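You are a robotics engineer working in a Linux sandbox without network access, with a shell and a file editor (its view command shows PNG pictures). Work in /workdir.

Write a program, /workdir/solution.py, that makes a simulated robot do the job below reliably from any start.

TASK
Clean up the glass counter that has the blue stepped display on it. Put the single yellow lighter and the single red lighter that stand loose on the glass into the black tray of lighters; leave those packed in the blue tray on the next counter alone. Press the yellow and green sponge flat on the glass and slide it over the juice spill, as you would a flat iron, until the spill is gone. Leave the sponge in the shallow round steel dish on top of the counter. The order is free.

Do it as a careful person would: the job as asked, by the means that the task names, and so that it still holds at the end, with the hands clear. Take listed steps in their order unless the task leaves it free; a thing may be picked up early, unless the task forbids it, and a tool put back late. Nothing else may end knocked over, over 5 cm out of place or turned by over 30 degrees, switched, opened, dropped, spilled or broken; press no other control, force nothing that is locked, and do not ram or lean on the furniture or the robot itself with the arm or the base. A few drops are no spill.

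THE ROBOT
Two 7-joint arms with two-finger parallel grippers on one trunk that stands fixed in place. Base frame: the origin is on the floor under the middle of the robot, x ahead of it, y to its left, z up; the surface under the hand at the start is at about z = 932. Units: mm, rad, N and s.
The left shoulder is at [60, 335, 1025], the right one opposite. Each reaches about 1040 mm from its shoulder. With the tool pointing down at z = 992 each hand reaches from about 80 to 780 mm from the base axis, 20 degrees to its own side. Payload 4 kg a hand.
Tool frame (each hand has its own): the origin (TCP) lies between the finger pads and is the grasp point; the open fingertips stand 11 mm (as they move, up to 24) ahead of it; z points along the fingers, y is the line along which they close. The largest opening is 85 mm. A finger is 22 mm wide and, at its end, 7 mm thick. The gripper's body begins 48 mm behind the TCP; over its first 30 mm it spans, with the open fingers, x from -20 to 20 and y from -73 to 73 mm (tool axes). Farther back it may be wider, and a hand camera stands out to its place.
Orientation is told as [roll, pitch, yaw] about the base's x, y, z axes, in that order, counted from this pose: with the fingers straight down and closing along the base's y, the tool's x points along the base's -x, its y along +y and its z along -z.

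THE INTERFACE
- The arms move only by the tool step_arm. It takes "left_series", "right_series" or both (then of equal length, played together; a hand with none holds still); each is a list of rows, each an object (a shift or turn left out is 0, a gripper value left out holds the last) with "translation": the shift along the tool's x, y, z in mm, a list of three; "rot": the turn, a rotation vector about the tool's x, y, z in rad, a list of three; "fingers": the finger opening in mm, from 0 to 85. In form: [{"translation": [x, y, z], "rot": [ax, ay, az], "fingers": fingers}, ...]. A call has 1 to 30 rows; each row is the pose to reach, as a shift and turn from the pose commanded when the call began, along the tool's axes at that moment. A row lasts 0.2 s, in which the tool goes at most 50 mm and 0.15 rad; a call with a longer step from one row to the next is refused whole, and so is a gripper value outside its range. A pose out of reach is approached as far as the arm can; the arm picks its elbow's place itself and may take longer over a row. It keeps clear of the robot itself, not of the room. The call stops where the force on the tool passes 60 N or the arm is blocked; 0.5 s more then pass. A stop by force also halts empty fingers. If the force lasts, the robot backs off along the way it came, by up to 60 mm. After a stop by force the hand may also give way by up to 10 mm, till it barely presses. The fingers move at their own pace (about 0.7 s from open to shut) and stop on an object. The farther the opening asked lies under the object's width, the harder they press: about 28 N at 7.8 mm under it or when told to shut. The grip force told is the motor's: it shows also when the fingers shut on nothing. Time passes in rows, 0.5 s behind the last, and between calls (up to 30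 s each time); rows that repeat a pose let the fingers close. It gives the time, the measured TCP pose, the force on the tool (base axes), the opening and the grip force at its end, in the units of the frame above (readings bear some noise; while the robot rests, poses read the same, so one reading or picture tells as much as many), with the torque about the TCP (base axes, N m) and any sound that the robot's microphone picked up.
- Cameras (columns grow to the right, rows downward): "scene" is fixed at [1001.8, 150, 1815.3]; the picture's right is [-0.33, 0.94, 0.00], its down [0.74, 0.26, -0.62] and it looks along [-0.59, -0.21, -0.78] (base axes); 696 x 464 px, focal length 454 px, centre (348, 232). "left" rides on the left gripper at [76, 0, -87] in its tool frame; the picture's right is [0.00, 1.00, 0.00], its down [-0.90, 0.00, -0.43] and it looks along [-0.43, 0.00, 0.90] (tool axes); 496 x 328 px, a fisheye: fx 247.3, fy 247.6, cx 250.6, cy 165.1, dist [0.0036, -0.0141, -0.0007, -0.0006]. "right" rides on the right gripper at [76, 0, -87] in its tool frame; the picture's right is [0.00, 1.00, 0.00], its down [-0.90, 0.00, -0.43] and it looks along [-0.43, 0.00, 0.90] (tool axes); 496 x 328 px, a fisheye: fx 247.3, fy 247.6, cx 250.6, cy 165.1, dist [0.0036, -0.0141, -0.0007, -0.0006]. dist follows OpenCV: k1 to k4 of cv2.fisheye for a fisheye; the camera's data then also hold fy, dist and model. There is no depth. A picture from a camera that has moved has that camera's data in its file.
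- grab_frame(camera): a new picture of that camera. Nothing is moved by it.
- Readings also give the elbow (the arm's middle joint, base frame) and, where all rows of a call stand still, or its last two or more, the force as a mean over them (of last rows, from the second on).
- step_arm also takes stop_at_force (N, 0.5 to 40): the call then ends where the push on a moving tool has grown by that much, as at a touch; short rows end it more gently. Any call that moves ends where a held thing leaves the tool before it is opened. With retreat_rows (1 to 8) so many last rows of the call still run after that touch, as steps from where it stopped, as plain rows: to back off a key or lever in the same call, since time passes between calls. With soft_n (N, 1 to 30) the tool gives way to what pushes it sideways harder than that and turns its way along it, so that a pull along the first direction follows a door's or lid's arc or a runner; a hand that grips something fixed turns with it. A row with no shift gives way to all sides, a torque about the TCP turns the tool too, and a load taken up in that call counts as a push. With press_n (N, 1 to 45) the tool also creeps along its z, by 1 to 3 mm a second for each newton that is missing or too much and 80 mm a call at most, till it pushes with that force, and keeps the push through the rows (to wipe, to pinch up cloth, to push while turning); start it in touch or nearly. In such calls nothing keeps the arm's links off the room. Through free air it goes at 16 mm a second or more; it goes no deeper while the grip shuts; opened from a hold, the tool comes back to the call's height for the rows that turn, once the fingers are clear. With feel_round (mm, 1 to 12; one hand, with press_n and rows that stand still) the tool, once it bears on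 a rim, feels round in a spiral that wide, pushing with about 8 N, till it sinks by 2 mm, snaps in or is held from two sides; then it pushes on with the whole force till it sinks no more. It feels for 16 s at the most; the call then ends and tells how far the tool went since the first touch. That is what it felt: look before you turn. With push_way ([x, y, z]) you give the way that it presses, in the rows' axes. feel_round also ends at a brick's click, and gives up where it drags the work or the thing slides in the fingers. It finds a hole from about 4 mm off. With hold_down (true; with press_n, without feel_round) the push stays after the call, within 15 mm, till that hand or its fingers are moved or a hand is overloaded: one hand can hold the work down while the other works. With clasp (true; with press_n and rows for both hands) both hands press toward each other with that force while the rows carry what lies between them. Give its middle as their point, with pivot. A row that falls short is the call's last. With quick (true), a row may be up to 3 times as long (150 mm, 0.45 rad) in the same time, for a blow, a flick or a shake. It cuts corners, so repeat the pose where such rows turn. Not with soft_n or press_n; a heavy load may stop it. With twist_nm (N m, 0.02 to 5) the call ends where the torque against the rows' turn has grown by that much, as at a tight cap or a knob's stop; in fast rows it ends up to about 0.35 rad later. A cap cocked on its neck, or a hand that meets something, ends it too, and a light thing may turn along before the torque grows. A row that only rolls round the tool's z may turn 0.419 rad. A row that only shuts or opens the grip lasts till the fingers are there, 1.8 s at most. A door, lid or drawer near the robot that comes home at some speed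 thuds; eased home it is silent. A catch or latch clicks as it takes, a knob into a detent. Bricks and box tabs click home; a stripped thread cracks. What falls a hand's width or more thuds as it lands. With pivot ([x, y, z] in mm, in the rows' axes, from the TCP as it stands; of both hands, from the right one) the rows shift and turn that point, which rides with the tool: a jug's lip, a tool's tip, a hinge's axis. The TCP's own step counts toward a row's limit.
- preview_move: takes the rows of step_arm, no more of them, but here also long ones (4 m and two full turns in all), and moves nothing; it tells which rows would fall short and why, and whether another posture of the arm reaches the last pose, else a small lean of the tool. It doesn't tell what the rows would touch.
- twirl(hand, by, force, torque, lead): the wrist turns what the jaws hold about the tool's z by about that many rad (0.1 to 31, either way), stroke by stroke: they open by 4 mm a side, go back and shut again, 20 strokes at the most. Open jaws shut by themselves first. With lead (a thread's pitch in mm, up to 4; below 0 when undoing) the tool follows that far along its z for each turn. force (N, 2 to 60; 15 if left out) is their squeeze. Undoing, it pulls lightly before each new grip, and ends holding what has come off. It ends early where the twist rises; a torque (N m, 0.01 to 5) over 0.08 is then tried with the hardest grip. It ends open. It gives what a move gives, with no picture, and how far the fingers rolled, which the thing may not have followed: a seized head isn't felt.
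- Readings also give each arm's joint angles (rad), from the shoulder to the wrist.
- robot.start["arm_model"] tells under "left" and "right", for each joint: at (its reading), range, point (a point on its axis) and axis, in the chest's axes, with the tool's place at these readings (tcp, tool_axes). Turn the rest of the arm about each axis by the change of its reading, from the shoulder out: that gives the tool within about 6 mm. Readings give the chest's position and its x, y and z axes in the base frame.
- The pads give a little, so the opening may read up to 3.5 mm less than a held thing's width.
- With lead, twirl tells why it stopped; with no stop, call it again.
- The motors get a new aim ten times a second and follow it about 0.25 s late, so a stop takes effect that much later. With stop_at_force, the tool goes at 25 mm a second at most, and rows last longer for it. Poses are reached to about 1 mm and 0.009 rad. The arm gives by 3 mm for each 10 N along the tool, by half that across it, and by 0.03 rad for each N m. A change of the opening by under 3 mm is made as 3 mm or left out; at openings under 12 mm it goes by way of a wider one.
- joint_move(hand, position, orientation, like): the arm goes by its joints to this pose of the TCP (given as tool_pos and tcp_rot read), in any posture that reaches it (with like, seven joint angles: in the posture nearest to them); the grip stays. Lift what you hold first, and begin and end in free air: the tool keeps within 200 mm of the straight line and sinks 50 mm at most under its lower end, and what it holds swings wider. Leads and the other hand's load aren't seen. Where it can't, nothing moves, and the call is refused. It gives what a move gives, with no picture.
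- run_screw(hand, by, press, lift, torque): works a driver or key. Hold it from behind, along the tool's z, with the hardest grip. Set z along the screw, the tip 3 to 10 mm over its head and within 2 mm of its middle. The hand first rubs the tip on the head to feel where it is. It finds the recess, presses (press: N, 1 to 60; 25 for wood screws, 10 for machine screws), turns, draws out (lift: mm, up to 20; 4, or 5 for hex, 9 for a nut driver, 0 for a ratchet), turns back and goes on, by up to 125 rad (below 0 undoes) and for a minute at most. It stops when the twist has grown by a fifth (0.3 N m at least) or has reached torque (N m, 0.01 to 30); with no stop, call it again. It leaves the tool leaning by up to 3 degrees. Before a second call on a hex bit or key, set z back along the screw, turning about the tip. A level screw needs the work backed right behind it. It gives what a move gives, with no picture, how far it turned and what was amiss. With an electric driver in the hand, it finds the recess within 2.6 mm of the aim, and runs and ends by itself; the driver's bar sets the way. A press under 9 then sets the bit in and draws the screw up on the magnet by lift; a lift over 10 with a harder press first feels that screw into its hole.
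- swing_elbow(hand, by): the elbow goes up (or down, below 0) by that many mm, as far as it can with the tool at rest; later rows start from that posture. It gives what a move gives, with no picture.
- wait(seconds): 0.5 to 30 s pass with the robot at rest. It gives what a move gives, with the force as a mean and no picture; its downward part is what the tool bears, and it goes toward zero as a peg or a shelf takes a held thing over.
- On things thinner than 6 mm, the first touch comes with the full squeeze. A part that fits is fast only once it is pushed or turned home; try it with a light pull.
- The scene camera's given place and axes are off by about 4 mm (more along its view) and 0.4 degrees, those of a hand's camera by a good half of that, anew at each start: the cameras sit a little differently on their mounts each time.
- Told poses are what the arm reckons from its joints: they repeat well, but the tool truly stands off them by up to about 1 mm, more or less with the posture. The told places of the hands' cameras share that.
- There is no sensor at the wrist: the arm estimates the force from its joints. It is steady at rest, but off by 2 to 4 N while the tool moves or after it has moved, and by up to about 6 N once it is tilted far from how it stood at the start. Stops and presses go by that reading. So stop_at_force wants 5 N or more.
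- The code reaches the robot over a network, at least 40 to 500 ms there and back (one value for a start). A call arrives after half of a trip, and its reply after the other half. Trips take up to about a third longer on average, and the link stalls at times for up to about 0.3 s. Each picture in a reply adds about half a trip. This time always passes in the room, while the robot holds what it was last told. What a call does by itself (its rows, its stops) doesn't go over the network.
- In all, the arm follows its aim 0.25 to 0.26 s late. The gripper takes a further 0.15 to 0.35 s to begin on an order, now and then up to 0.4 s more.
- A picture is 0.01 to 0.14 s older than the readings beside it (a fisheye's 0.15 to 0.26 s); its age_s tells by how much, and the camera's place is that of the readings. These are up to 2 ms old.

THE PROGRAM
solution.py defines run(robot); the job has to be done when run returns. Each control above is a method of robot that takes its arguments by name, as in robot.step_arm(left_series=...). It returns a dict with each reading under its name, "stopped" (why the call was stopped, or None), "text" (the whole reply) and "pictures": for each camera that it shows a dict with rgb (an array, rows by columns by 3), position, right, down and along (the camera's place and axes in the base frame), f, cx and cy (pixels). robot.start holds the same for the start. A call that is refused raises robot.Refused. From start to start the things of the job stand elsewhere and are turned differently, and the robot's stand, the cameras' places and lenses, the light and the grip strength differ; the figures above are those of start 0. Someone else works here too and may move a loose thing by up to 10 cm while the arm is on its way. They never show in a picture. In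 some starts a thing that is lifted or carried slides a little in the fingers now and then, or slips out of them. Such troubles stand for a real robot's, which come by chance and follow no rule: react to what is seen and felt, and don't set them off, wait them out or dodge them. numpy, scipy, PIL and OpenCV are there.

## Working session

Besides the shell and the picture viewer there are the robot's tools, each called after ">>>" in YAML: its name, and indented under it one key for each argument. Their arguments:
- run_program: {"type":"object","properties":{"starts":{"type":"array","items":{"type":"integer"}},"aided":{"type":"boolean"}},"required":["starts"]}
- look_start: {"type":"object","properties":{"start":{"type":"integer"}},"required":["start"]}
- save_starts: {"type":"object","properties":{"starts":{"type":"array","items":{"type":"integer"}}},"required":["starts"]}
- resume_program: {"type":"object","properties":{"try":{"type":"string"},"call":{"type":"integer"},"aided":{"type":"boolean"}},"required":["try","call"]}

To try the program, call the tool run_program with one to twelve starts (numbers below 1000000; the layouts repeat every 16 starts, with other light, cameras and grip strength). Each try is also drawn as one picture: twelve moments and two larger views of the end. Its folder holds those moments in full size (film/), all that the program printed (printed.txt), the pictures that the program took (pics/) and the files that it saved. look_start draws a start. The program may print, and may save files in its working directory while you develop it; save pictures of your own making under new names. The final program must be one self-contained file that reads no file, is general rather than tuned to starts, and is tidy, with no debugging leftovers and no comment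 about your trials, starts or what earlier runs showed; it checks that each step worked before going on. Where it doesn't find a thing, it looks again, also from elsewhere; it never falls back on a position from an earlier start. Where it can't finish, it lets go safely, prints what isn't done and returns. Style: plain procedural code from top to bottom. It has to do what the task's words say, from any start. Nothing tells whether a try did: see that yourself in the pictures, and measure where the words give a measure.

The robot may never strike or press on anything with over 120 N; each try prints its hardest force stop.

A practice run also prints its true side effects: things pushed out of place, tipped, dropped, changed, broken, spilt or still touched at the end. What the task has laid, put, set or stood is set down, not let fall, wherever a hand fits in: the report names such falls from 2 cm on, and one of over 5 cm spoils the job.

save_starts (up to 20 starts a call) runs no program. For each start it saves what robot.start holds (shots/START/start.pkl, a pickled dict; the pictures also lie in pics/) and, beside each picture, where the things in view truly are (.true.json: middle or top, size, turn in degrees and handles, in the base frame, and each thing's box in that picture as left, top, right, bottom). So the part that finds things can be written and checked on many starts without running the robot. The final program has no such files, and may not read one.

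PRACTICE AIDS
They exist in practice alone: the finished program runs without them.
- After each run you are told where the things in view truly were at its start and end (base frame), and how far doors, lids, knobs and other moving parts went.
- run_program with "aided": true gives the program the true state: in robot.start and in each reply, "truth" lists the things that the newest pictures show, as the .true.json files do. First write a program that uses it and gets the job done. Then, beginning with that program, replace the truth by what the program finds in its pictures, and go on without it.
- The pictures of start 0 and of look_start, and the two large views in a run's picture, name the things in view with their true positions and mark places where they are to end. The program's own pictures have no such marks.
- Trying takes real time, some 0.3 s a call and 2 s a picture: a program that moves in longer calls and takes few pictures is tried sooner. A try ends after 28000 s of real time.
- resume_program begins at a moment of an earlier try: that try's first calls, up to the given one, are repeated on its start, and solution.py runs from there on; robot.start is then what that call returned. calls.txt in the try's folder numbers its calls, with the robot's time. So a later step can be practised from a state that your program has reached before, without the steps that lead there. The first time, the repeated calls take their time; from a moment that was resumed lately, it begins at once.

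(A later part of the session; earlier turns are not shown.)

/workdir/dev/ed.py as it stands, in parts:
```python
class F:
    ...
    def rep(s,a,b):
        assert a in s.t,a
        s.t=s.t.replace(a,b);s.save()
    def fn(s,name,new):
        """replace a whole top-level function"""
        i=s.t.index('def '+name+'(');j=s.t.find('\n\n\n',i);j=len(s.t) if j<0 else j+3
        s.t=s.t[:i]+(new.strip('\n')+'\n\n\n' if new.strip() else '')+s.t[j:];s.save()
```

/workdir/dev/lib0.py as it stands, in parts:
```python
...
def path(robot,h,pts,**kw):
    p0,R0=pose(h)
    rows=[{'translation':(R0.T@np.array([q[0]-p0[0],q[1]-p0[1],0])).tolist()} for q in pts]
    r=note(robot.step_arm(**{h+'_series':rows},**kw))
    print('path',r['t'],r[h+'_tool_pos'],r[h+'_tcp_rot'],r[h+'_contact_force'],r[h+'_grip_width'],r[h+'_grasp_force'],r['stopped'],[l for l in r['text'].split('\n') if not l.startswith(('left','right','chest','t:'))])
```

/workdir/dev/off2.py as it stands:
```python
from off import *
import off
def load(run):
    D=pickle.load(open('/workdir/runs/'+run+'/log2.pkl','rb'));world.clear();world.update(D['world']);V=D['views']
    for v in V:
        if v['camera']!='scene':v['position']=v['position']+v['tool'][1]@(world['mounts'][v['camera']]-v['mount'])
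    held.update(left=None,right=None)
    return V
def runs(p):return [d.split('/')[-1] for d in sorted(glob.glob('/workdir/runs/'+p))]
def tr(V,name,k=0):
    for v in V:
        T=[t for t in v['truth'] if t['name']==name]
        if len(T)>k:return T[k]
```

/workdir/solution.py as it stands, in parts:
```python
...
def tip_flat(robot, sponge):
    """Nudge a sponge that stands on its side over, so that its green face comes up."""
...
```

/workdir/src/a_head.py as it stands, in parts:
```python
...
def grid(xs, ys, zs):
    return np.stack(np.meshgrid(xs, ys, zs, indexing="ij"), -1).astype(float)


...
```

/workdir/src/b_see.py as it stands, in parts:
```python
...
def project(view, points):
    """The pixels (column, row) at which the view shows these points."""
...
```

```bash
cd /workdir && sed -n 331,800p src/d_job.py; cat dev/build.py; cat dev/ed.py
```

```text
        place = here if moved else here + (place - here) * min(1, 120 / (apart(place, here) + 1))
    return False


# ---------------------------------------------------------------- the sponge

def sponge_grip(sponge):
    """The tool pose that takes the sponge by its long sides, from the broad face that is up."""
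    middle, axes = sponge
    ahead = axes[:, 0] * np.sign(axes[:, 0] @ (middle - SHOULDER["right"]))
    up = axes[:, 2] * np.sign(axes[2, 2])
    return backed((middle, np.column_stack([ahead, np.cross(up, ahead), up]) @ leaning(0, WIPING_LEAN)), SPONGE_GRIP)


def tip_flat(robot, sponge):
    """Nudge a sponge that stands on its side over, so that its green face comes up."""
    middle, axes = sponge
    down = leaning(bearing(middle - SHOULDER["right"]), 0)
    set_fingers(robot, "right", 0)
    if travel(robot, "right", (middle + 42 * UP + 42 * axes[:, 2], down)):
        move(robot, "right", (middle + 42 * UP - 8 * axes[:, 2], down), 5, stop_at_force=10)
    move(robot, "right", lifted(tool_pose("right"), 60))


def close_in(robot, sponge):
    """Bring the open hand down to the sponge, looking on the way; gives its pose, or None if it has gone."""
    for distance in (80, 28):
        views = look_from(robot, "right", [backed(sponge_grip(sponge), distance)])
        quality, seen = fit(views, sponge_shape(sponge), sponge, SLIDING, [8, 4])
        trace("close look", quality, seen[0] - sponge[0])  #DEV
        if quality < 0.45 or apart(seen[0], sponge[0]) > 12:
            return None
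        sponge = seen
    return sponge


def take_sponge(robot):
    """Find the sponge and take it up."""
    for attempt in range(ATTEMPTS):
        set_fingers(robot, "right", OPEN)
        sponge = world["sponge"] or find_sponge(sweep(robot, "right", attempt % 4 * 12), TUMBLING)
        world["sponge"] = sponge; trace_world("sponge")  #DEV
        world["sponge"] = None
        if sponge is None:
            continue
        if abs(sponge[1][2, 2]) < 0.6:
            tip_flat(robot, sponge)
            continue
        sponge = close_in(robot, sponge)
        if sponge is not None and grasp(robot, "right", "sponge", sponge_grip(sponge), SQUEEZED):
            return True
    return False


def wiping_way(wet):
    """Points that lead the sponge round the wet points and inward, then to and fro both ways."""
    axes = turned(WIPING_HEADING * UP)[:2, :2]
    wet = wet[:, :2] @ axes
    angles = np.linspace(0, 4 * np.pi, 49)
    spiral = np.column_stack([np.cos(angles), np.sin(angles)]) * np.minimum(1, 1.6 - angles / 10)[:, None]
    zigzag = np.column_stack([np.repeat(np.linspace(-1, 1, 5), 2), np.resize([-1, 1, 1, -1], 10)])
    corners = np.vstack([spiral, 0.9 * zigzag, -0.9 * zigzag[:, ::-1], [0, 0]])
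    corners = (wet.min(0) + wet.max(0)) / 2 + corners * (np.ptp(wet, axis=0) / 2 - [10, 0])
    run = np.r_[0, np.cumsum(np.linalg.norm(np.diff(corners, axis=0), axis=1))]
    way = np.column_stack([np.interp(np.arange(0, run[-1], WIPING_STEP), run, axis) for axis in corners.T])
    if world["dish"] is not None:
        away = way - world["dish"][:2] @ axes
        away = np.sign(away) * np.maximum(abs(away) - [SPONGE_LENGTH / 2, SPONGE_WIDTH / 2], 0.1)
        way += away * np.maximum((DISH_RADIUS + 4) / np.linalg.norm(away, axis=1) - 1, 0)[:, None]
    return way @ axes.T


def wipe_over(robot, wet):
    """Press the sponge flat on the glass and slide it over the wet points."""
    flat = leaning(WIPING_HEADING, WIPING_LEAN)
    way = [backed((over_glass(point, SPONGE_HEIGHT / 2), flat), SPONGE_GRIP)[0] for point in wiping_way(wet)]
    if not (travel(robot, "right", lifted((way[0], flat), 35))
            and move(robot, "right", lifted((way[0], flat), 9), 8)):
        return False
    way = np.array([way[0]] * 5 + way)
    for stretch in np.array_split(way, len(way) // 30 + 1):
        position, axes = tool_pose("right")
        rows = [{"translation": (((point - position) * [1, 1, 0]) @ axes).tolist()} for point in stretch]
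        now.update(robot.step_arm(right_series=rows, press_n=WIPING_FORCE, push_way=(-UP @ axes).tolist()))
        trace_move("right", (stretch[-1], flat), "press")  #DEV
        if now["stopped"] or not still_holds("right"):
            break
    finished = not now["stopped"]
    move(robot, "right", lifted(tool_pose("right"), 50), 10)
    return finished and still_holds("right")


def tint(views, points):
    """How orange the glass looks at these points in each view."""
    return np.array([ndimage.gaussian_filter(sample(layer(view, "warmth"), project(view, points)), 2)
                     for view in views])


def wipe_spill(robot):
    """Wipe until the left camera sees no juice and a further round takes no more tint off the glass."""
    wet, middle = world["spill"], world["spill"].mean(0)
    around = middle + grid(np.arange(-80, 81, 2), np.arange(-80, 81, 2), [0])[:, :, 0]
    aside = over_glass(middle, 100) + [20, -190, 0], leaning(WIPING_HEADING, WIPING_LEAN)
    before = None
    for _ in range(5):
        if not (wipe_over(robot, wet) and travel(robot, "right", aside)):
            return False
        views = look_round(robot, "left", middle, (10, -50))
        park(robot, "left")
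        rest = [points for _, points in juice_patches(views) if apart(points.mean(0), middle) < 85]
        wet = np.vstack([world["spill"]] + rest)
        after = tint(views, around)
        if before is not None:
            faded = np.count_nonzero((before - after).min(0) > 0.02)
            trace("faded", faded, float(np.nanmax((before - after).min(0))) * 100, "rest", [len(p) for p in rest])  #DEV
            if faded < 30 and len(wet) < 1.1 * len(world["spill"]):
                return True
        before = after
    return False


def lay_in_dish(robot):
    """Lay the held sponge in the dish, one end first as it is longer than the dish's floor."""
    views = look_from(robot, "right", [(over_glass(world["dish"], 130) + [20, side, 0], leaning(0, 5 * DEG))
                                       for side in (130, -130)])
    if len(views) < 2:
        return False
    dish = world["dish"] = find_dish(views, world["dish"])
    trace_world("dish")  #DEV
    if dish is None:
        return False
    pose = backed((over_glass(dish, 27) - [3, 0, 0], leaning(0, WIPING_LEAN - 12 * DEG)), 18)
    if not travel(robot, "right", lifted(pose, 45)):
        return False
    move(robot, "right", pose, 4, stop_at_force=12)
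    if still_holds("right") and tool_pose("right")[0][2] > pose[0][2] + 22:
        return False
    let_go(robot, "right", 70)
    set_fingers(robot, "right", OPEN)
    views = look_round(robot, "right", dish)
    sponge, dish = find_sponge(views, TUMBLING), find_dish(views, dish)
    world.update(sponge=sponge, dish=dish)
    trace_world("sponge", "dish")  #DEV
    return sponge is not None and dish is not None and apart(sponge[0], dish) < 18


def use_sponge(robot, done):
    """Wipe the spill away and leave the sponge in the dish, taking it up anew whenever it is lost."""
    for attempt in range(ATTEMPTS):
        if not (still_holds("right") or take_sponge(robot)):
            break
        done["sponge"] = False
        if not done["spill"] and world["spill"] is not None and attempt < ATTEMPTS - 3:
            done["spill"] = wipe_spill(robot)
        elif world["dish"] is None:
            break
        elif lay_in_dish(robot):
            done["sponge"] = True
            break
    put_back(robot, "right")


# ---------------------------------------------------------------- the job

def clean_counter(robot, done):
    for hand in SHOULDER:
        position, axes = tool_pose(hand)
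        for x in (position[0], min(position[0], 280)):
            move(robot, hand, (np.array([x, position[1], max(position[2], 1220)]), axes), 40)
        park(robot, hand)
    for attempt in range(3):
        survey(robot, 15 * attempt)
        for colour in LIGHTERS:
            done[colour] = done[colour] or put_lighter_away(robot, colour)
        park(robot, "left")
        if not (done["spill"] and done["sponge"]):
            use_sponge(robot, done)
            park(robot, "right")
        if all(done.values()):
            break
        break  #DEV


def run(robot):
    now.update(robot.start)
    held.update(left=None, right=None)
    world.update({"glass": ROUGH_GLASS_HEIGHT, "goods": np.empty((0, 3)), "free spots": [], "taken at": {},
                  "gains": {}, "mounts": {hand: np.zeros(3) for hand in SHOULDER}},
                 **dict.fromkeys(("sponge", "dish", "spill", "tray") + LIGHTERS))
    steps = {"yellow": "put the yellow lighter into the tray", "red": "put the red lighter into the tray",
             "spill": "wipe the spill away", "sponge": "leave the sponge in the dish"}
    done = dict.fromkeys(steps, False)
    try:
        clean_counter(robot, done)
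    except robot.Refused as refusal:
        print("The robot refused a move:", refusal)
        for hand in SHOULDER:
            put_back(robot, hand)
            park(robot, hand)
    for name, step in steps.items():
        print("Done:" if done[name] else "NOT done:", step)
import sys,glob
s=''.join(open(f).read() for f in sorted(glob.glob('/workdir/src/*.py')))
if 'final' in sys.argv: s=''.join(l for l in s.splitlines(True) if not l.rstrip().endswith('#DEV'))
else:
    s+=open('/workdir/dev/trace_run.py').read()
    for f in sys.argv[1:]:s+=open(f).read()
open('/workdir/solution.py','w').write(s);compile(s,'s','exec');print(len(s.splitlines()),'lines')
class F:
    def __init__(s,n):s.p='/workdir/src/'+{'a':'a_head','b':'b_see','c':'c_move','d':'d_job'}[n]+'.py';s.t=open(s.p).read()
    def save(s):open(s.p,'w').write(s.t)
    def rep(s,a,b):
        assert a in s.t,a
        s.t=s.t.replace(a,b);s.save()
    def fn(s,name,new):
        """replace a whole top-level function"""
        i=s.t.index('def '+name+'(');j=s.t.find('\n\n\n',i);j=len(s.t) if j<0 else j+3
        s.t=s.t[:i]+(new.strip('\n')+'\n\n\n' if new.strip() else '')+s.t[j:];s.save()
```

```bash
cd /workdir && cp -r src dev/src_backup_ctx && python3 - <<'E'
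import sys; sys.path.insert(0,'dev')
from ed import F
d=F('d')
d.fn('tip_flat','')
d.rep('''        if sponge is None:
            continue
        if abs(sponge[1][2, 2]) < 0.6:
            tip_flat(robot, sponge)
            continue
''','''        if sponge is None or abs(sponge[1][2, 2]) < 0.6:
            continue
''')
b=F('b')
b.rep('[(38, 0), (16, 180), (38, 180), (31, 90), (31, -90)]','[(38, 0), (16, 180), (38, 180)]')
E
python3 dev/build.py final; awk 'length>118{print FILENAME": "FNR": "length}' solution.py; grep -n "trace\|DEV" solution.py; python3 -m pyflakes solution.py 2>&1 | head; python3 - <<'E'
import re,ast
s=open('/workdir/solution.py').read()
t=ast.parse(s)
names=[]
for n in t.body:
    if isinstance(n,ast.FunctionDef):names.append(n.name)
    elif isinstance(n,ast.Assign):
        for x in ast.walk(n.targets[0]):
            if isinstance(x,ast.Name):names.append(x.id)
for n in names:
    c=len(re.findall(r'\b'+n+r'\b',s))
    if c<2:print('unused',n)
for l in 'red yellow green blue lime teal peach juice foam sponge black dark light warmth'.split():
    print(l,s.count('"'+l+'"'),end='; ')
E
grep -n -B2 -A3 '^# -----' solution.py | head -80; cat dev/trace_run.py
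```

```text
1215 lines
python3.13: No module named pyflakes
red 4; yellow 4; green 2; blue 2; lime 2; teal 2; peach 2; juice 2; foam 3; sponge 20; black 4; dark 2; light 3; warmth 2; 53-
54-
55:# ---------------------------------------------------------------- geometry
56-
57-def wrap(angle, period=2 * np.pi):
58-    return (angle + period / 2) % period - period / 2
--
111-
112-
113:# ---------------------------------------------------------------- pictures
114-
115-def project(view, points):
116-    """The pixels (column, row) at which the view shows these points."""
--
230-
231-
232:# ---------------------------------------------------------------- finding things
233-
234-def agreement(views, name, points, least=2, unseen=0.0):
235-    """The share of the views that show the colour at each point, where enough of them see it."""
--
466-
467-
468:# ---------------------------------------------------------------- room for the arm
469-
470-def leaning(heading, lean):
471-    """Tool axes whose fingers lean from straight down toward a bearing, with the camera ahead."""
--
563-
564-
565:# ---------------------------------------------------------------- moving
566-
567-def tool_pose(hand):
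568-    axes = Rotation.from_euler("xyz", now[hand + "_tcp_rot"]).as_matrix() @ np.diag([-1.0, 1.0, -1.0])
--
711-
712-
713:# ---------------------------------------------------------------- taking up and setting down
714-
715-def roomiest(hand, choices, opening, points):
716-    """Of choices (cost, poses), the poses that leave the arm most room for their cost, as (room, poses)."""
--
773-
774-
775:# ---------------------------------------------------------------- looking over the counter
776-
777-def sweep(robot, hand, shift):
778-    """Pictures of a hand's part of the counter from high above it."""
--
817-
818-
819:# ---------------------------------------------------------------- the lighters
820-
821-def holding_pose(foot, heading, hold):
822-    """The tool pose that holds an upright lighter.
--
1037-
1038-
1039:# ---------------------------------------------------------------- the sponge
1040-
1041-def sponge_grip(sponge):
1042-    """The tool pose that takes the sponge by its long sides, from the broad face that is up."""
--
1176-
1177-
1178:# ---------------------------------------------------------------- the job
1179-
1180-def clean_counter(robot, done):
1181-    for hand in SHOULDER:


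import pickle, time
np.set_printoptions(precision=1, suppress=True, linewidth=220)
LOG, TRUE, OUT = [], {}, open('trace.txt', 'w')
def trace(*a):
    print("  .", now.get("t"), *[round(float(x), 2) if isinstance(x, float) else x for x in a], file=OUT, flush=True)
def true_pose(t):
    if "corners" in t:
        c = np.array(t["corners"]); return np.array(t["centre"]), bearing(max(c[1] - c[0], c[2] - c[1], key=lambda v: np.hypot(*v[:2]))) / DEG
    return np.array(t.get("centre", t.get("top"))), t.get("yaw", 0)
def note_truth(things):
    L = [t for t in things or [] if t["name"] == "lighter"]
    new = {k: t for t in things or [] for k, n in (("sponge", "sponge"), ("dish", "used ashtray"), ("tray", "black lighter tray")) if t["name"] == n and (k != "tray" or "top" in t)}
    if "tray" in TRUE or "tray" in new:
        p, yaw = true_pose(new.get("tray") or TRUE["tray"]); L = [t for t in L if abs((t["centre"] - p) @ level((yaw + 90) * DEG)) > 6 or apart(t["centre"], p) > 90]
    if len(L) == 2: new.update(yellow=L[0], red=L[1])
    elif len(L) == 1 and "red" in TRUE:
        new[held["left"] if held["left"] and np.linalg.norm(L[0]["centre"] - tool_pose("left")[0]) < 50 else min(LIGHTERS, key=lambda c: apart(TRUE[c]["centre"], L[0]["centre"]))] = L[0]
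    for k, t in new.items():
        hand = [h for h in held if held[h] == k]
        if hand:
            p, R = tool_pose(hand[0]); trace("TRUE in hand", k, (t["centre"] - p) @ R, "tilt", t.get("tilt"), "yaw", round(wrap(true_pose(t)[1] - bearing(R[:, 1]) / DEG - 90, 180)))
        elif k not in TRUE or np.linalg.norm(true_pose(t)[0] - true_pose(TRUE[k])[0]) > 2.5:
            trace("TRUE", k, *true_pose(t), "tilt", t.get("tilt"), t.get("foot_top_z", t.get("top_z")))
        TRUE[k] = t
def trace_move(hand, goal, options):
    p, R = tool_pose(hand)
    trace(hand[0].upper(), goal[0], "err", p - goal[0], round(Rotation.from_matrix(R.T @ goal[1]).magnitude() * 1000), "F", now[hand + "_contact_force"], "w", now[hand + "_grip_width"], now[hand + "_grasp_force"], "q", np.array(now[hand + "_joint angles"]), options or "", (now["stopped"] or "")[:70])
def trace_view(view):
    LOG.append({k: np.copy(v) if k == "position" else v for k, v in view.items()} | {"truth": LAST[0], "t": now["t"], "mount": np.copy(world["mounts"].get(view["camera"], 0)), "glass": world["glass"]})
    trace("view", len(LOG) - 1, view["camera"]); note_truth(LAST[0])
def trace_world(*names):
    if not names: trace("glass", world["glass"], "mounts", world["mounts"], "goods", len(world["goods"]), "spill", None if world["spill"] is None else (world["spill"].mean(0), np.ptp(world["spill"], axis=0)))
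    for k in names or ("sponge", "dish", "tray") + LIGHTERS:
        w = world[k]
        if w is None: trace("FOUND NO", k); continue
        if k == "dish": w = w, np.eye(3)
        e = ""
        if k in TRUE:
            p, yaw = true_pose(TRUE[k]); e = np.r_[w[0] - p + [0, 0, {"sponge": 0, "dish": 4, "tray": 4}.get(k, 8.5)], 0 if k == "dish" else wrap(bearing(w[1][:, 0]) / DEG - yaw, 180)]
        trace("found", k, w[0], round(bearing(w[1][:, 0]) / DEG), "z", w[1][:, 2], "ERR", e)
LAST = [None]
class Spy:
    def __init__(self, robot): self.r = robot; self.n = 0
    def __getattr__(self, k): return getattr(self.r, k)
    def grab_frame(self, **kw):
        r = self.r.grab_frame(**kw); LAST[0] = r.get("truth"); return r
job = run
def run(robot):
    T = time.process_time()
    try: job(Spy(robot))
    finally:
        pickle.dump({"views": LOG, "world": world}, open("log2.pkl", "wb"))
        print("cpu", round(time.process_time() - T), "t", now.get("t"), "pictures", len(LOG))
```

>>> run_program:
  starts: [208,209,210,211,212,213,214,215]

```text
start 208: the program ran to its end; ended at 398 s after 171 calls; force stops 0; side effects: none; picture: runs/020_start208/film.png
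truly, at the start (base frame, mm): lighter middle [517.0, 208.0, 976.0], turned -37.0 degrees; black lighter tray top [737.0, -83.0, 941.0], turned 94.0 degrees; lighter middle [553.0, 270.0, 976.0], turned -57.0 degrees; sponge middle [350.0, -502.0, 953.0]; used ashtray top [347.0, -22.0, 941.0], turned -179.0 degrees; rolling paper box middle [557.0, 40.0, 976.0], turned -87.0 degrees; rolling paper box middle [557.0, 40.0, 950.0], turned -82.0 degrees; used steel ashtray middle [347.0, -22.0, 951.0], turned -179.0 degrees; rolling paper box middle [561.0, -190.0, 976.0], turned -87.0 degrees; incense box middle [737.0, 221.0, 1007.0], turned -57.0 degrees; rolling paper box middle [561.0, -190.0, 950.0], turned -90.0 degrees; pouch pack middle [484.0, 474.0, 1064.0], turned -87.0 degrees; incense box middle [722.0, 300.0, 1007.0], turned -67.0 degrees; pouch pack middle [417.0, 470.0, 979.0], turned -87.0 degrees; lighter middle [733.0, -4.0, 980.0], turned 94.0 degrees; lighter middle [735.0, -35.0, 980.0], turned 94.0 degrees
truly, at the end (base frame, mm): lighter middle [711.0, -85.0, 980.0], turned 4.0 degrees; black lighter tray top [738.0, -83.0, 941.0], turned 94.0 degrees; lighter middle [704.0, -35.0, 980.0], turned -86.0 degrees; sponge middle [341.0, -23.0, 971.0]; used ashtray top [349.0, -23.0, 941.0], turned -179.0 degrees; pouch pack middle [484.0, 474.0, 1064.0], turned -87.0 degrees; pouch pack middle [417.0, 470.0, 979.0], turned -87.0 degrees; pouch pack middle [481.0, 532.0, 1064.0], turned -86.0 degrees; pouch pack middle [415.0, 528.0, 979.0], turned -86.0 degrees; pouch pack middle [546.0, 536.0, 1149.0], turned -87.0 degrees; pouch pack middle [476.0, 590.0, 1064.0], turned -87.0 degrees; pouch pack middle [411.0, 587.0, 979.0], turned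 -86.0 degrees; rolling paper box middle [532.0, -392.0, 950.0], turned -85.0 degrees; blue counter display middle [518.0, 528.0, 1112.0], turned -87.0 degrees; pouch pack middle [543.0, 594.0, 1149.0], turned -87.0 degrees; rolling paper box middle [561.0, -190.0, 976.0], turned -87.0 degrees
Done: put the yellow lighter into the tray
Done: put the red lighter into the tray
Done: wipe the spill away
Done: leave the sponge in the dish

start 209: the program ran to its end; ended at 417 s after 168 calls; force stops 0; side effects: none; picture: runs/020_start209/film.png
truly, at the start (base frame, mm): lighter middle [534.0, 185.0, 983.0], turned -40.0 degrees; black lighter tray top [756.0, -111.0, 948.0], turned 66.0 degrees; lighter middle [574.0, 245.0, 983.0], turned -60.0 degrees; sponge middle [341.0, -457.0, 960.0]; used ashtray top [361.0, -287.0, 948.0], turned -94.0 degrees; used steel ashtray middle [361.0, -287.0, 958.0], turned -94.0 degrees; rolling paper box middle [555.0, -215.0, 983.0], turned -90.0 degrees; rolling paper box middle [555.0, -215.0, 957.0], turned -93.0 degrees; rolling paper box middle [516.0, -415.0, 957.0], turned -88.0 degrees; rolling paper box middle [565.0, 15.0, 983.0], turned -90.0 degrees; rolling paper box middle [565.0, 15.0, 957.0], turned -85.0 degrees; lighter middle [723.0, -183.0, 987.0], turned 66.0 degrees; lighter middle [736.0, -154.0, 987.0], turned 66.0 degrees; pouch pack middle [516.0, 453.0, 1071.0], turned -90.0 degrees; rolling paper box middle [716.0, -395.0, 1009.0], turned -88.0 degrees; lighter middle [749.0, -125.0, 987.0], turned 66.0 degrees
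truly, at the end (base frame, mm): lighter middle [724.0, -120.0, 987.0], turned -24.0 degrees; black lighter tray top [756.0, -111.0, 948.0], turned 66.0 degrees; lighter middle [748.0, -53.0, 987.0], turned -116.0 degrees; sponge middle [355.0, -288.0, 978.0]; used ashtray top [363.0, -288.0, 948.0], turned -94.0 degrees; used steel ashtray middle [363.0, -288.0, 958.0], turned -94.0 degrees; pouch pack middle [450.0, 452.0, 986.0], turned -90.0 degrees; rolling paper box middle [516.0, -415.0, 957.0], turned -88.0 degrees; rolling paper box middle [555.0, -215.0, 983.0], turned -90.0 degrees; blue counter display middle [554.0, 505.0, 1119.0], turned -90.0 degrees; rolling paper box middle [555.0, -215.0, 957.0], turned -93.0 degrees; glass taster middle [455.0, -705.0, 1043.0], turned -80.0 degrees
Done: put the yellow lighter into the tray
Done: put the red lighter into the tray
Done: wipe the spill away
Done: leave the sponge in the dish

start 210: the program ran to its end; ended at 453 s after 167 calls; force stops 0; side effects: none; picture: runs/020_start210/film.png
truly, at the start (base frame, mm): lighter middle [564.0, 274.0, 979.0], turned -35.0 degrees; black lighter tray top [790.0, 190.0, 944.0], turned -172.0 degrees; lighter middle [598.0, 337.0, 979.0], turned -55.0 degrees; sponge middle [400.0, -250.0, 956.0]; used ashtray top [401.0, -49.0, 944.0], turned 67.0 degrees; used steel ashtray middle [401.0, -49.0, 955.0], turned 67.0 degrees; pouch pack middle [523.0, 539.0, 1067.0], turned -85.0 degrees; pouch pack middle [456.0, 533.0, 982.0], turned -85.0 degrees; pouch pack middle [518.0, 597.0, 1067.0], turned -85.0 degrees; pouch pack middle [452.0, 591.0, 982.0], turned -84.0 degrees; rolling paper box middle [619.0, -123.0, 979.0],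 turned -85.0 degrees; pouch pack middle [583.0, 603.0, 1152.0], turned -85.0 degrees; rolling paper box middle [619.0, -123.0, 953.0], turned -88.0 degrees; blue counter display middle [555.0, 594.0, 1115.0], turned -85.0 degrees; pouch pack middle [511.0, 655.0, 1067.0], turned -85.0 degrees; rolling paper box middle [609.0, 107.0, 979.0], turned -85.0 degrees
truly, at the end (base frame, mm): lighter middle [726.0, 147.0, 983.0], turned 8.0 degrees; lighter middle [707.0, 208.0, 983.0], turned -124.0 degrees; sponge middle [394.0, -49.0, 974.0]; used ashtray top [401.0, -49.0, 944.0], turned 67.0 degrees; pouch pack middle [523.0, 539.0, 1067.0], turned -85.0 degrees; pouch pack middle [456.0, 533.0, 982.0], turned -85.0 degrees; pouch pack middle [518.0, 597.0, 1067.0], turned -85.0 degrees; pouch pack middle [452.0, 591.0, 982.0], turned -84.0 degrees; pouch pack middle [583.0, 603.0, 1152.0], turned -85.0 degrees; used steel ashtray middle [401.0, -49.0, 955.0], turned 67.0 degrees; rolling paper box middle [597.0, -326.0, 953.0], turned -83.0 degrees; pouch pack middle [511.0, 655.0, 1067.0], turned -85.0 degrees; pouch pack middle [446.0, 649.0, 982.0], turned -84.0 degrees; glass taster middle [562.0, -619.0, 1039.0], turned -75.0 degrees; blue counter display middle [555.0, 594.0, 1115.0], turned -85.0 degrees; pouch pack middle [579.0, 661.0, 1152.0], turned -85.0 degrees
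Done: put the yellow lighter into the tray
Done: put the red lighter into the tray
Done: wipe the spill away
Done: leave the sponge in the dish

start 211: the program ran to its end; ended at 447 s after 167 calls; force stops 0; side effects: none; picture: runs/020_start211/film.png
truly, at the start (base frame, mm): lighter middle [573.0, 174.0, 974.0], turned -45.0 degrees; black lighter tray top [785.0, -122.0, 939.0], turned -110.0 degrees; lighter middle [618.0, 230.0, 974.0], turned -65.0 degrees; sponge middle [326.0, -444.0, 951.0]; used ashtray top [380.0, -214.0, 939.0], turned -23.0 degrees; used steel ashtray middle [380.0, -214.0, 949.0], turned -23.0 degrees; rolling paper box middle [559.0, -226.0, 974.0], turned -95.0 degrees; rolling paper box middle [559.0, -226.0, 948.0], turned -98.0 degrees; pouch pack middle [518.0, 506.0, 977.0], turned -94.0 degrees; pouch pack middle [522.0, 564.0, 977.0], turned -94.0 degrees; pouch pack middle [587.0, 559.0, 1062.0], turned -95.0 degrees; pouch pack middle [583.0, 500.0, 1062.0], turned -95.0 degrees; pouch pack middle [512.0, 448.0, 977.0], turned -95.0 degrees; pouch pack middle [578.0, 442.0, 1062.0], turned -95.0 degrees; rolling paper box middle [588.0, 2.0, 974.0], turned -95.0 degrees; rolling paper box middle [503.0, -422.0, 948.0], turned -93.0 degrees
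truly, at the end (base frame, mm): lighter middle [783.0, -46.0, 978.0], turned -20.0 degrees; black lighter tray top [785.0, -122.0, 939.0], turned -110.0 degrees; lighter middle [762.0, -93.0, 978.0], turned -110.0 degrees; sponge middle [373.0, -215.0, 969.0]; used ashtray top [381.0, -215.0, 939.0], turned -23.0 degrees; used steel ashtray middle [381.0, -215.0, 949.0], turned -23.0 degrees; pouch pack middle [578.0, 442.0, 1062.0], turned -95.0 degrees; pouch pack middle [512.0, 448.0, 977.0], turned -95.0 degrees; rolling paper box middle [503.0, -422.0, 948.0], turned -93.0 degrees; pouch pack middle [583.0, 500.0, 1062.0], turned -95.0 degrees; pouch pack middle [518.0, 506.0, 977.0], turned -94.0 degrees; rolling paper box middle [559.0, -226.0, 974.0], turned -95.0 degrees; rolling paper box middle [559.0, -226.0, 948.0], turned -98.0 degrees; pouch pack middle [587.0, 559.0, 1062.0], turned -95.0 degrees; pouch pack middle [522.0, 564.0, 977.0], turned -94.0 degrees; glass taster middle [417.0, -706.0, 1034.0], turned -85.0 degrees
Done: put the yellow lighter into the tray
Done: put the red lighter into the tray
Done: wipe the spill away
Done: leave the sponge in the dish

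start 212: the program ran to its end; ended at 430 s after 171 calls; force stops 0; side effects: none; picture: runs/020_start212/film.png
truly, at the start (base frame, mm): lighter middle [549.0, 163.0, 968.0], turned -42.0 degrees; lighter middle [591.0, 221.0, 968.0], turned -62.0 degrees; sponge middle [307.0, -329.0, 945.0]; used ashtray top [342.0, -179.0, 933.0], turned -173.0 degrees; used steel ashtray middle [342.0, -179.0, 944.0], turned -173.0 degrees; rolling paper box middle [554.0, -238.0, 968.0], turned -92.0 degrees; rolling paper box middle [554.0, -238.0, 942.0], turned -95.0 degrees; rolling paper box middle [572.0, -8.0, 968.0], turned -92.0 degrees; rolling paper box middle [572.0, -8.0, 942.0], turned -88.0 degrees; pouch pack middle [541.0, 431.0, 1056.0], turned -92.0 degrees; pouch pack middle [607.0, 429.0, 1141.0], turned -92.0 degrees; rolling paper box middle [507.0, -436.0, 942.0], turned -90.0 degrees; pouch pack middle [474.0, 433.0, 971.0], turned -92.0 degrees; lighter middle [722.0, -151.0, 972.0], turned 77.0 degrees; lighter middle [729.0, -120.0, 972.0], turned 77.0 degrees; lighter middle [736.0, -89.0, 972.0], turned 77.0 degrees
truly, at the end (base frame, mm): lighter middle [706.0, -98.0, 972.0], turned -13.0 degrees; black lighter tray top [739.0, -73.0, 933.0], turned 77.0 degrees; lighter middle [714.0, -47.0, 972.0], turned -105.0 degrees; sponge middle [335.0, -179.0, 963.0]; used ashtray top [342.0, -179.0, 933.0], turned -173.0 degrees; pouch pack middle [541.0, 431.0, 1056.0], turned -92.0 degrees; used steel ashtray middle [342.0, -179.0, 944.0], turned -173.0 degrees; pouch pack middle [474.0, 433.0, 971.0], turned -92.0 degrees; pouch pack middle [543.0, 489.0, 1056.0], turned -92.0 degrees; pouch pack middle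 [607.0, 429.0, 1141.0], turned -92.0 degrees; pouch pack middle [477.0, 492.0, 971.0], turned -92.0 degrees; rolling paper box middle [507.0, -436.0, 942.0], turned -90.0 degrees; pouch pack middle [544.0, 547.0, 1056.0], turned -92.0 degrees; pouch pack middle [479.0, 550.0, 971.0], turned -92.0 degrees; rolling paper box middle [554.0, -238.0, 968.0], turned -92.0 degrees; rolling paper box middle [554.0, -238.0, 942.0], turned -95.0 degrees
Done: put the yellow lighter into the tray
Done: put the red lighter into the tray
Done: wipe the spill away
Done: leave the sponge in the dish

start 213: the program ran to its end; ended at 417 s after 172 calls; force stops 0; side effects: none; picture: runs/020_start213/film.png
truly, at the start (base frame, mm): lighter middle [496.0, 202.0, 982.0], turned -38.0 degrees; lighter middle [534.0, 263.0, 982.0], turned -58.0 degrees; sponge middle [307.0, -236.0, 959.0]; used ashtray top [314.0, -101.0, 947.0], turned 95.0 degrees; rolling paper box middle [528.0, -197.0, 982.0], turned -88.0 degrees; rolling paper box middle [528.0, -197.0, 956.0], turned -92.0 degrees; used steel ashtray middle [314.0, -101.0, 958.0], turned 95.0 degrees; rolling paper box middle [531.0, 33.0, 982.0], turned -88.0 degrees; rolling paper box middle [531.0, 33.0, 956.0], turned -84.0 degrees; rolling paper box middle [494.0, -398.0, 956.0], turned -86.0 degrees; lighter middle [695.0, -167.0, 986.0], turned 89.0 degrees; lighter middle [694.0, -198.0, 986.0], turned 89.0 degrees; lighter middle [695.0, -135.0, 986.0], turned 89.0 degrees; lighter middle [694.0, -230.0, 986.0], turned 89.0 degrees; lighter middle [696.0, -103.0, 986.0], turned 89.0 degrees; black lighter tray middle [695.0, -151.0, 968.0], turned 89.0 degrees
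truly, at the end (base frame, mm): lighter middle [672.0, -80.0, 986.0], turned -2.0 degrees; black lighter tray top [695.0, -151.0, 947.0], turned 89.0 degrees; lighter middle [665.0, -140.0, 986.0], turned -92.0 degrees; sponge middle [309.0, -101.0, 977.0]; used ashtray top [316.0, -100.0, 947.0], turned 95.0 degrees; rolling paper box middle [494.0, -398.0, 956.0], turned -86.0 degrees; used steel ashtray middle [316.0, -100.0, 958.0], turned 95.0 degrees; blue counter display middle [506.0, 523.0, 1118.0], turned -88.0 degrees; rolling paper box middle [528.0, -197.0, 982.0], turned -88.0 degrees; rolling paper box middle [528.0, -197.0, 956.0], turned -92.0 degrees; glass taster middle [442.0, -689.0, 1042.0], turned -78.0 degrees; glass taster middle [472.0, -683.0, 1042.0], turned -78.0 degrees; glass taster middle [501.0, -677.0, 1042.0], turned -78.0 degrees
Done: put the yellow lighter into the tray
Done: put the red lighter into the tray
Done: wipe the spill away
Done: leave the sponge in the dish

start 214: the program ran to its end; ended at 580 s after 243 calls; force stops 0; side effects: none; picture: runs/020_start214/film.png
truly, at the start (base frame, mm): lighter middle [477.0, 223.0, 972.0], turned -36.0 degrees; black lighter tray top [706.0, -17.0, 937.0], turned 87.0 degrees; lighter middle [512.0, 286.0, 972.0], turned -56.0 degrees; sponge middle [308.0, -256.0, 949.0]; used ashtray top [304.0, -41.0, 936.0], turned 177.0 degrees; used steel ashtray middle [304.0, -41.0, 947.0], turned 177.0 degrees; pouch pack middle [439.0, 489.0, 1059.0], turned -86.0 degrees; pouch pack middle [506.0, 494.0, 1144.0], turned -86.0 degrees; rolling paper box middle [527.0, -174.0, 971.0], turned -86.0 degrees; rolling paper box middle [527.0, -174.0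, 945.0], turned -89.0 degrees; pouch pack middle [373.0, 484.0, 974.0], turned -86.0 degrees; pouch pack middle [435.0, 547.0, 1059.0], turned -85.0 degrees; pouch pack middle [500.0, 552.0, 1144.0], turned -86.0 degrees; rolling paper box middle [520.0, 56.0, 971.0], turned -86.0 degrees; blue counter display middle [473.0, 544.0, 1107.0], turned -86.0 degrees; rolling paper box middle [520.0, 56.0, 945.0], turned -81.0 degrees
truly, at the end (base frame, mm): lighter middle [682.0, 44.0, 976.0], turned -3.0 degrees; black lighter tray top [706.0, -17.0, 937.0], turned 87.0 degrees; lighter middle [676.0, -34.0, 976.0], turned -94.0 degrees; sponge middle [296.0, -42.0, 966.0]; used ashtray top [304.0, -42.0, 936.0], turned 176.0 degrees; blue counter display middle [473.0, 544.0, 1107.0], turned -86.0 degrees; rolling paper box middle [503.0, -376.0, 945.0], turned -84.0 degrees; rolling paper box middle [527.0, -174.0, 971.0], turned -86.0 degrees; rolling paper box middle [527.0, -174.0, 945.0], turned -89.0 degrees; used steel ashtray middle [304.0, -42.0, 947.0], turned 176.0 degrees; glass taster middle [464.0, -670.0, 1031.0], turned -76.0 degrees; glass taster middle [493.0, -662.0, 1031.0], turned -76.0 degrees; glass taster middle [522.0, -655.0, 1031.0], turned -76.0 degrees; rolling paper box middle [520.0, 56.0, 971.0], turned -86.0 degrees; glass taster middle [470.0, -695.0, 1031.0], turned -76.0 degrees
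Done: put the yellow lighter into the tray
Done: put the red lighter into the tray
Done: wipe the spill away
Done: leave the sponge in the dish

start 215: the program ran to its end; ended at 447 s after 172 calls; force stops 0; side effects: none; picture: runs/020_start215/film.png
truly, at the start (base frame, mm): lighter middle [540.0, 278.0, 983.0], turned -36.0 degrees; black lighter tray top [742.0, -90.0, 948.0], turned 100.0 degrees; lighter middle [576.0, 341.0, 983.0], turned -56.0 degrees; sponge middle [350.0, -218.0, 960.0]; used ashtray top [352.0, -94.0, 948.0], turned 88.0 degrees; used steel ashtray middle [352.0, -94.0, 958.0], turned 88.0 degrees; rolling paper box middle [581.0, 111.0, 983.0], turned -86.0 degrees; rolling paper box middle [581.0, 111.0, 957.0], turned -82.0 degrees; rolling paper box middle [587.0, -119.0, 983.0], turned -86.0 degrees; rolling paper box middle [587.0, -119.0, 957.0], turned -89.0 degrees; pouch pack middle [504.0, 544.0, 1071.0], turned -86.0 degrees; rolling paper box middle [561.0, -322.0, 957.0], turned -84.0 degrees; pouch pack middle [438.0, 540.0, 986.0], turned -86.0 degrees; incense box middle [759.0, 293.0, 1014.0], turned -56.0 degrees; pouch pack middle [570.0, 549.0, 1156.0], turned -86.0 degrees; incense box middle [744.0, 372.0, 1014.0], turned -66.0 degrees
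truly, at the end (base frame, mm): lighter middle [708.0, -57.0, 987.0], turned 10.0 degrees; black lighter tray top [742.0, -90.0, 948.0], turned 100.0 degrees; lighter middle [714.0, -96.0, 987.0], turned -81.0 degrees; sponge middle [347.0, -93.0, 978.0]; used ashtray top [355.0, -94.0, 948.0], turned 88.0 degrees; pouch pack middle [504.0, 544.0, 1071.0], turned -86.0 degrees; pouch pack middle [438.0, 540.0, 986.0], turned -86.0 degrees; pouch pack middle [570.0, 549.0, 1156.0], turned -86.0 degrees; used steel ashtray middle [355.0, -94.0, 958.0], turned 88.0 degrees; pouch pack middle [500.0, 603.0, 1071.0], turned -86.0 degrees; pouch pack middle [435.0, 598.0, 986.0], turned -86.0 degrees; rolling paper box middle [561.0, -322.0, 957.0], turned -84.0 degrees; pouch pack middle [565.0, 607.0, 1156.0], turned -86.0 degrees; glass taster middle [519.0, -615.0, 1043.0], turned -76.0 degrees; pouch pack middle [495.0, 661.0, 1071.0], turned -86.0 degrees; glass taster middle [548.0, -607.0, 1043.0], turned -76.0 degrees
Done: put the yellow lighter into the tray
Done: put the red lighter into the tray
Done: wipe the spill away
Done: leave the sponge in the dish
```

```bash
cd /workdir && cp solution.py dev/final_v1.py && cat dev/spill.py; ls runs/020_start208 runs/020_start208/pics runs/020_start208/film; cat runs/020_start208/pics/$(ls runs/020_start208/pics | grep left.json | tail -1)
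```

```text
# top-down view of the spill's place: before, after round 1, after the last round
import sys;sys.path.insert(0,'/workdir/dev')
from off2 import *
rows=[]
for r in runs(sys.argv[1]):
    V=load(r)
    if world['spill'] is None:rows.append(np.zeros((9,9,3)));continue
    m=world['spill'].mean(0)
    P=m+grid(np.arange(100,-100,-1.25),np.arange(100,-100,-1.25),[0])[:,:,0]
    def top(v):
        u=project(v,P).astype(np.float32);return cv2.remap(np.clip(v['rgb']*world['gains'][v['camera']],0,255).astype(np.uint8),u[...,0],u[...,1],cv2.INTER_LINEAR)[:,:,::-1]
    S=[v for v in V[:10] if v['camera']!='scene'];b=min(S,key=lambda v:np.linalg.norm(project(v,m)-[250,130]))
    first=[i for i,v in enumerate(V) if v['camera']=='right' and i>=10][0]
    L=[v for v in V[first:] if v['camera']=='left']
    rows.append(np.vstack([top(b),top(L[0]),top(L[-2]),top(L[-1])]))
tile(rows,len(rows),'/workdir/dev/t.png',[r[4:] for r in runs(sys.argv[1])])
runs/020_start208:
calls.txt
film
film.png
pics
printed.txt
solution.py

runs/020_start208/film:
00_0s.png
01_22s.png
02_48s.png
03_77s.png
04_97s.png
05_127s.png
06_154s.png
07_196s.png
08_237s.png
09_279s.png
10_355s.png
11_398s.png

runs/020_start208/pics:
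000_left.json
000_left.png
000_right.json
000_right.png
000_scene.json
000_scene.png
011_scene.json
011_scene.png
013_right.json
013_right.png
018_right.json
018_right.png
021_right.json
021_right.png
023_right.json
023_right.png
029_left.json
029_left.png
032_left.json
032_left.png
034_left.json
034_left.png
036_left.json
036_left.png
039_left.json
039_left.png
042_left.json
042_left.png
047_left.json
047_left.png
051_left.json
051_left.png
062_left.json
062_left.png
072_left.json
072_left.png
077_left.json
077_left.png
082_left.json
082_left.png
085_left.json
085_left.png
090_left.json
090_left.png
100_left.json
100_left.png
109_left.json
109_left.png
114_left.json
114_left.png
120_right.json
120_right.png
123_right.json
123_right.png
147_left.json
147_left.png
153_left.json
153_left.png
174_left.json
174_left.png
180_left.json
180_left.png
184_right.json
184_right.png
187_right.json
187_right.png
197_right.json
197_right.png
202_right.json
202_right.png
{"position": [347.8, 233.1, 1176.1], "right": [-0.96, -0.2799, -0.0011], "down": [-0.2707, 0.9295, -0.2509], "along": [0.0712, -0.2406, -0.968], "f": 247.3, "cx": 250.6, "cy": 165.1, "fy": 247.6, "dist": [0.0036, -0.0141, -0.0007, -0.0006], "model": "fisheye", "age_s": 0.193}
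```

View /workdir/runs/020_start214/film.png

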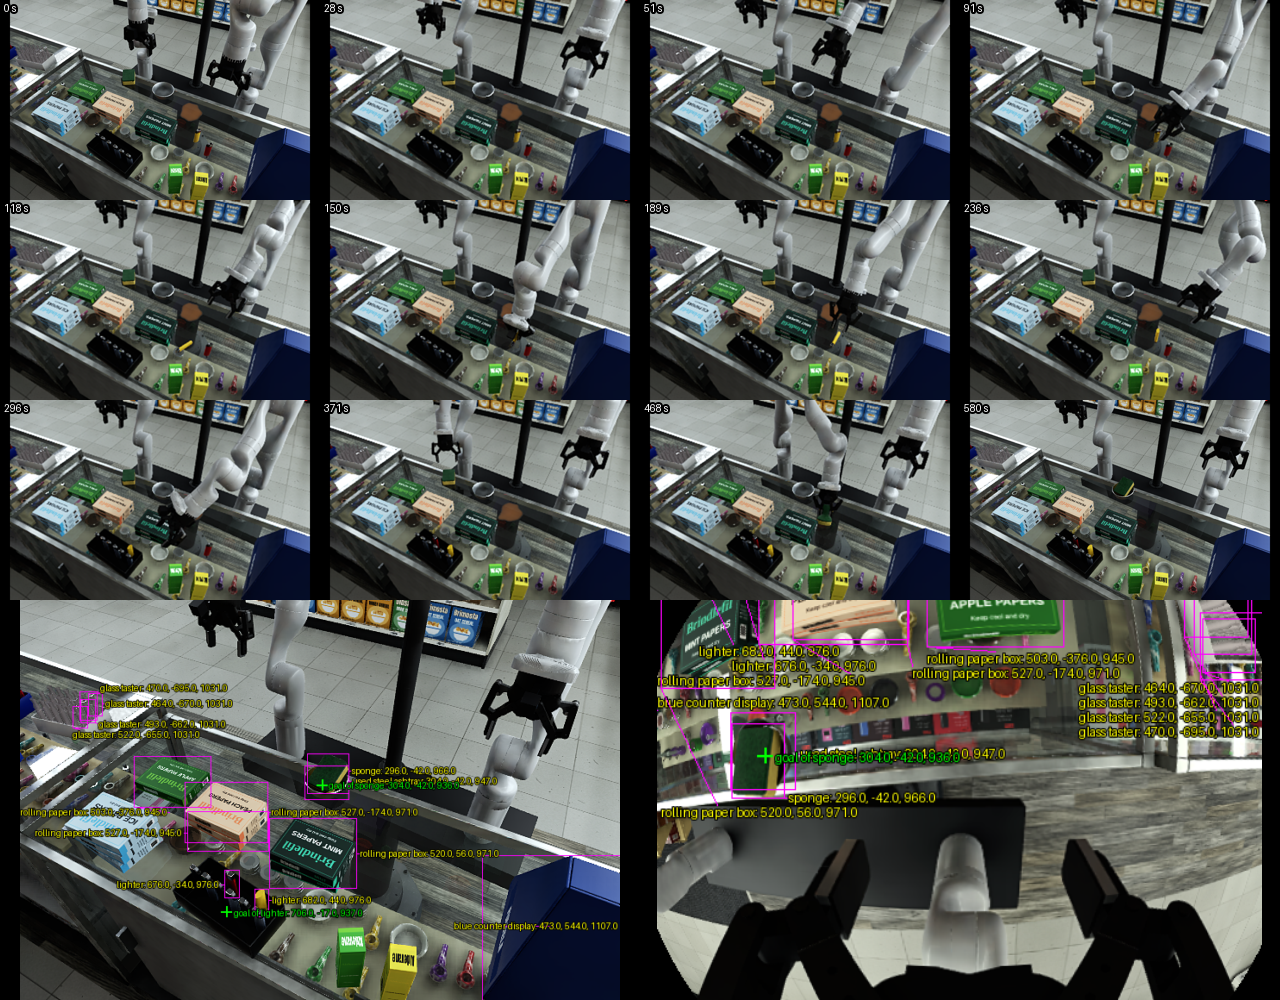

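```bash
cd /workdir && cat > dev/spill2.py <<'E'
# top-down view of the spill's place from the saved pictures: before, and the last two left pictures; then the dish
import sys,glob,json,re,cv2,numpy as np
sys.path.insert(0,'/workdir/dev')
import final_v1 as S
C={0:(382,119),1:(393,105),2:(429,180),3:(425,108),4:(405,87),5:(358,115),6:(343,131),7:(404,188),8:(425,123),9:(387,55),10:(396,184),11:(373,129),12:(413,86),13:(426,96),14:(455,100),15:(386,71)}
def view(f):
    v=json.load(open(f[:-4]+'.json'));v['axes']=np.column_stack([v['right'],v['down'],v['along']]);v['position']=np.array(v['position']);v['bgr']=cv2.imread(f);return v
cols=[]
for r in sorted(glob.glob('runs/'+sys.argv[1])):
    n=int(re.search(r'start(\d+)',r)[1]);m=np.r_[C[n%16],937.]
    P=m+S.grid(np.arange(100,-100,-1.25),np.arange(100,-100,-1.25),[0])[:,:,0]
    def top(v):
        u=S.project(v,P).astype(np.float32);return cv2.remap(v['bgr'],u[...,0],u[...,1],cv2.INTER_LINEAR)
    L=sorted(glob.glob(r+'/pics/*_left.png'));R=sorted(glob.glob(r+'/pics/*_right.png'))
    b=top(view(R[4]));cv2.putText(b,str(n),(3,14),0,.5,(255,255,255),1)
    d=cv2.resize(cv2.imread(R[-1])[60:260,150:350],(160,160))
    cols.append(np.vstack([b,top(view(L[-2])),top(view(L[-1])),d]))
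cv2.imwrite('dev/t.png',np.hstack(cols))
E
python3 dev/spill2.py '020_*'; sed -n 50,80p runs/020_start214/calls.txt | cut -c1-200
```

```text
50 110.0 s grab_frame
51 114.7 s joint_move
52 117.7 s joint_move
53 121.7 s joint_move
54 121.8 s grab_frame
55 125.0 s step_arm
56 128.7 s joint_move
57 130.4 s joint_move
58 131.4 s step_arm
59 134.2 s step_arm
60 137.3 s step_arm
61 139.0 s step_arm
62 140.1 s step_arm
63 142.1 s step_arm
64 143.7 s step_arm
65 145.0 s step_arm
66 147.0 s step_arm
67 148.2 s step_arm
68 149.6 s step_arm
69 153.1 s step_arm
70 154.8 s step_arm
71 156.4 s step_arm
72 158.4 s step_arm
73 160.4 s step_arm
74 161.6 s step_arm
75 165.2 s joint_move
76 167.4 s joint_move
77 167.5 s grab_frame
78 172.2 s joint_move
79 175.3 s joint_move
80 179.3 s joint_move
```

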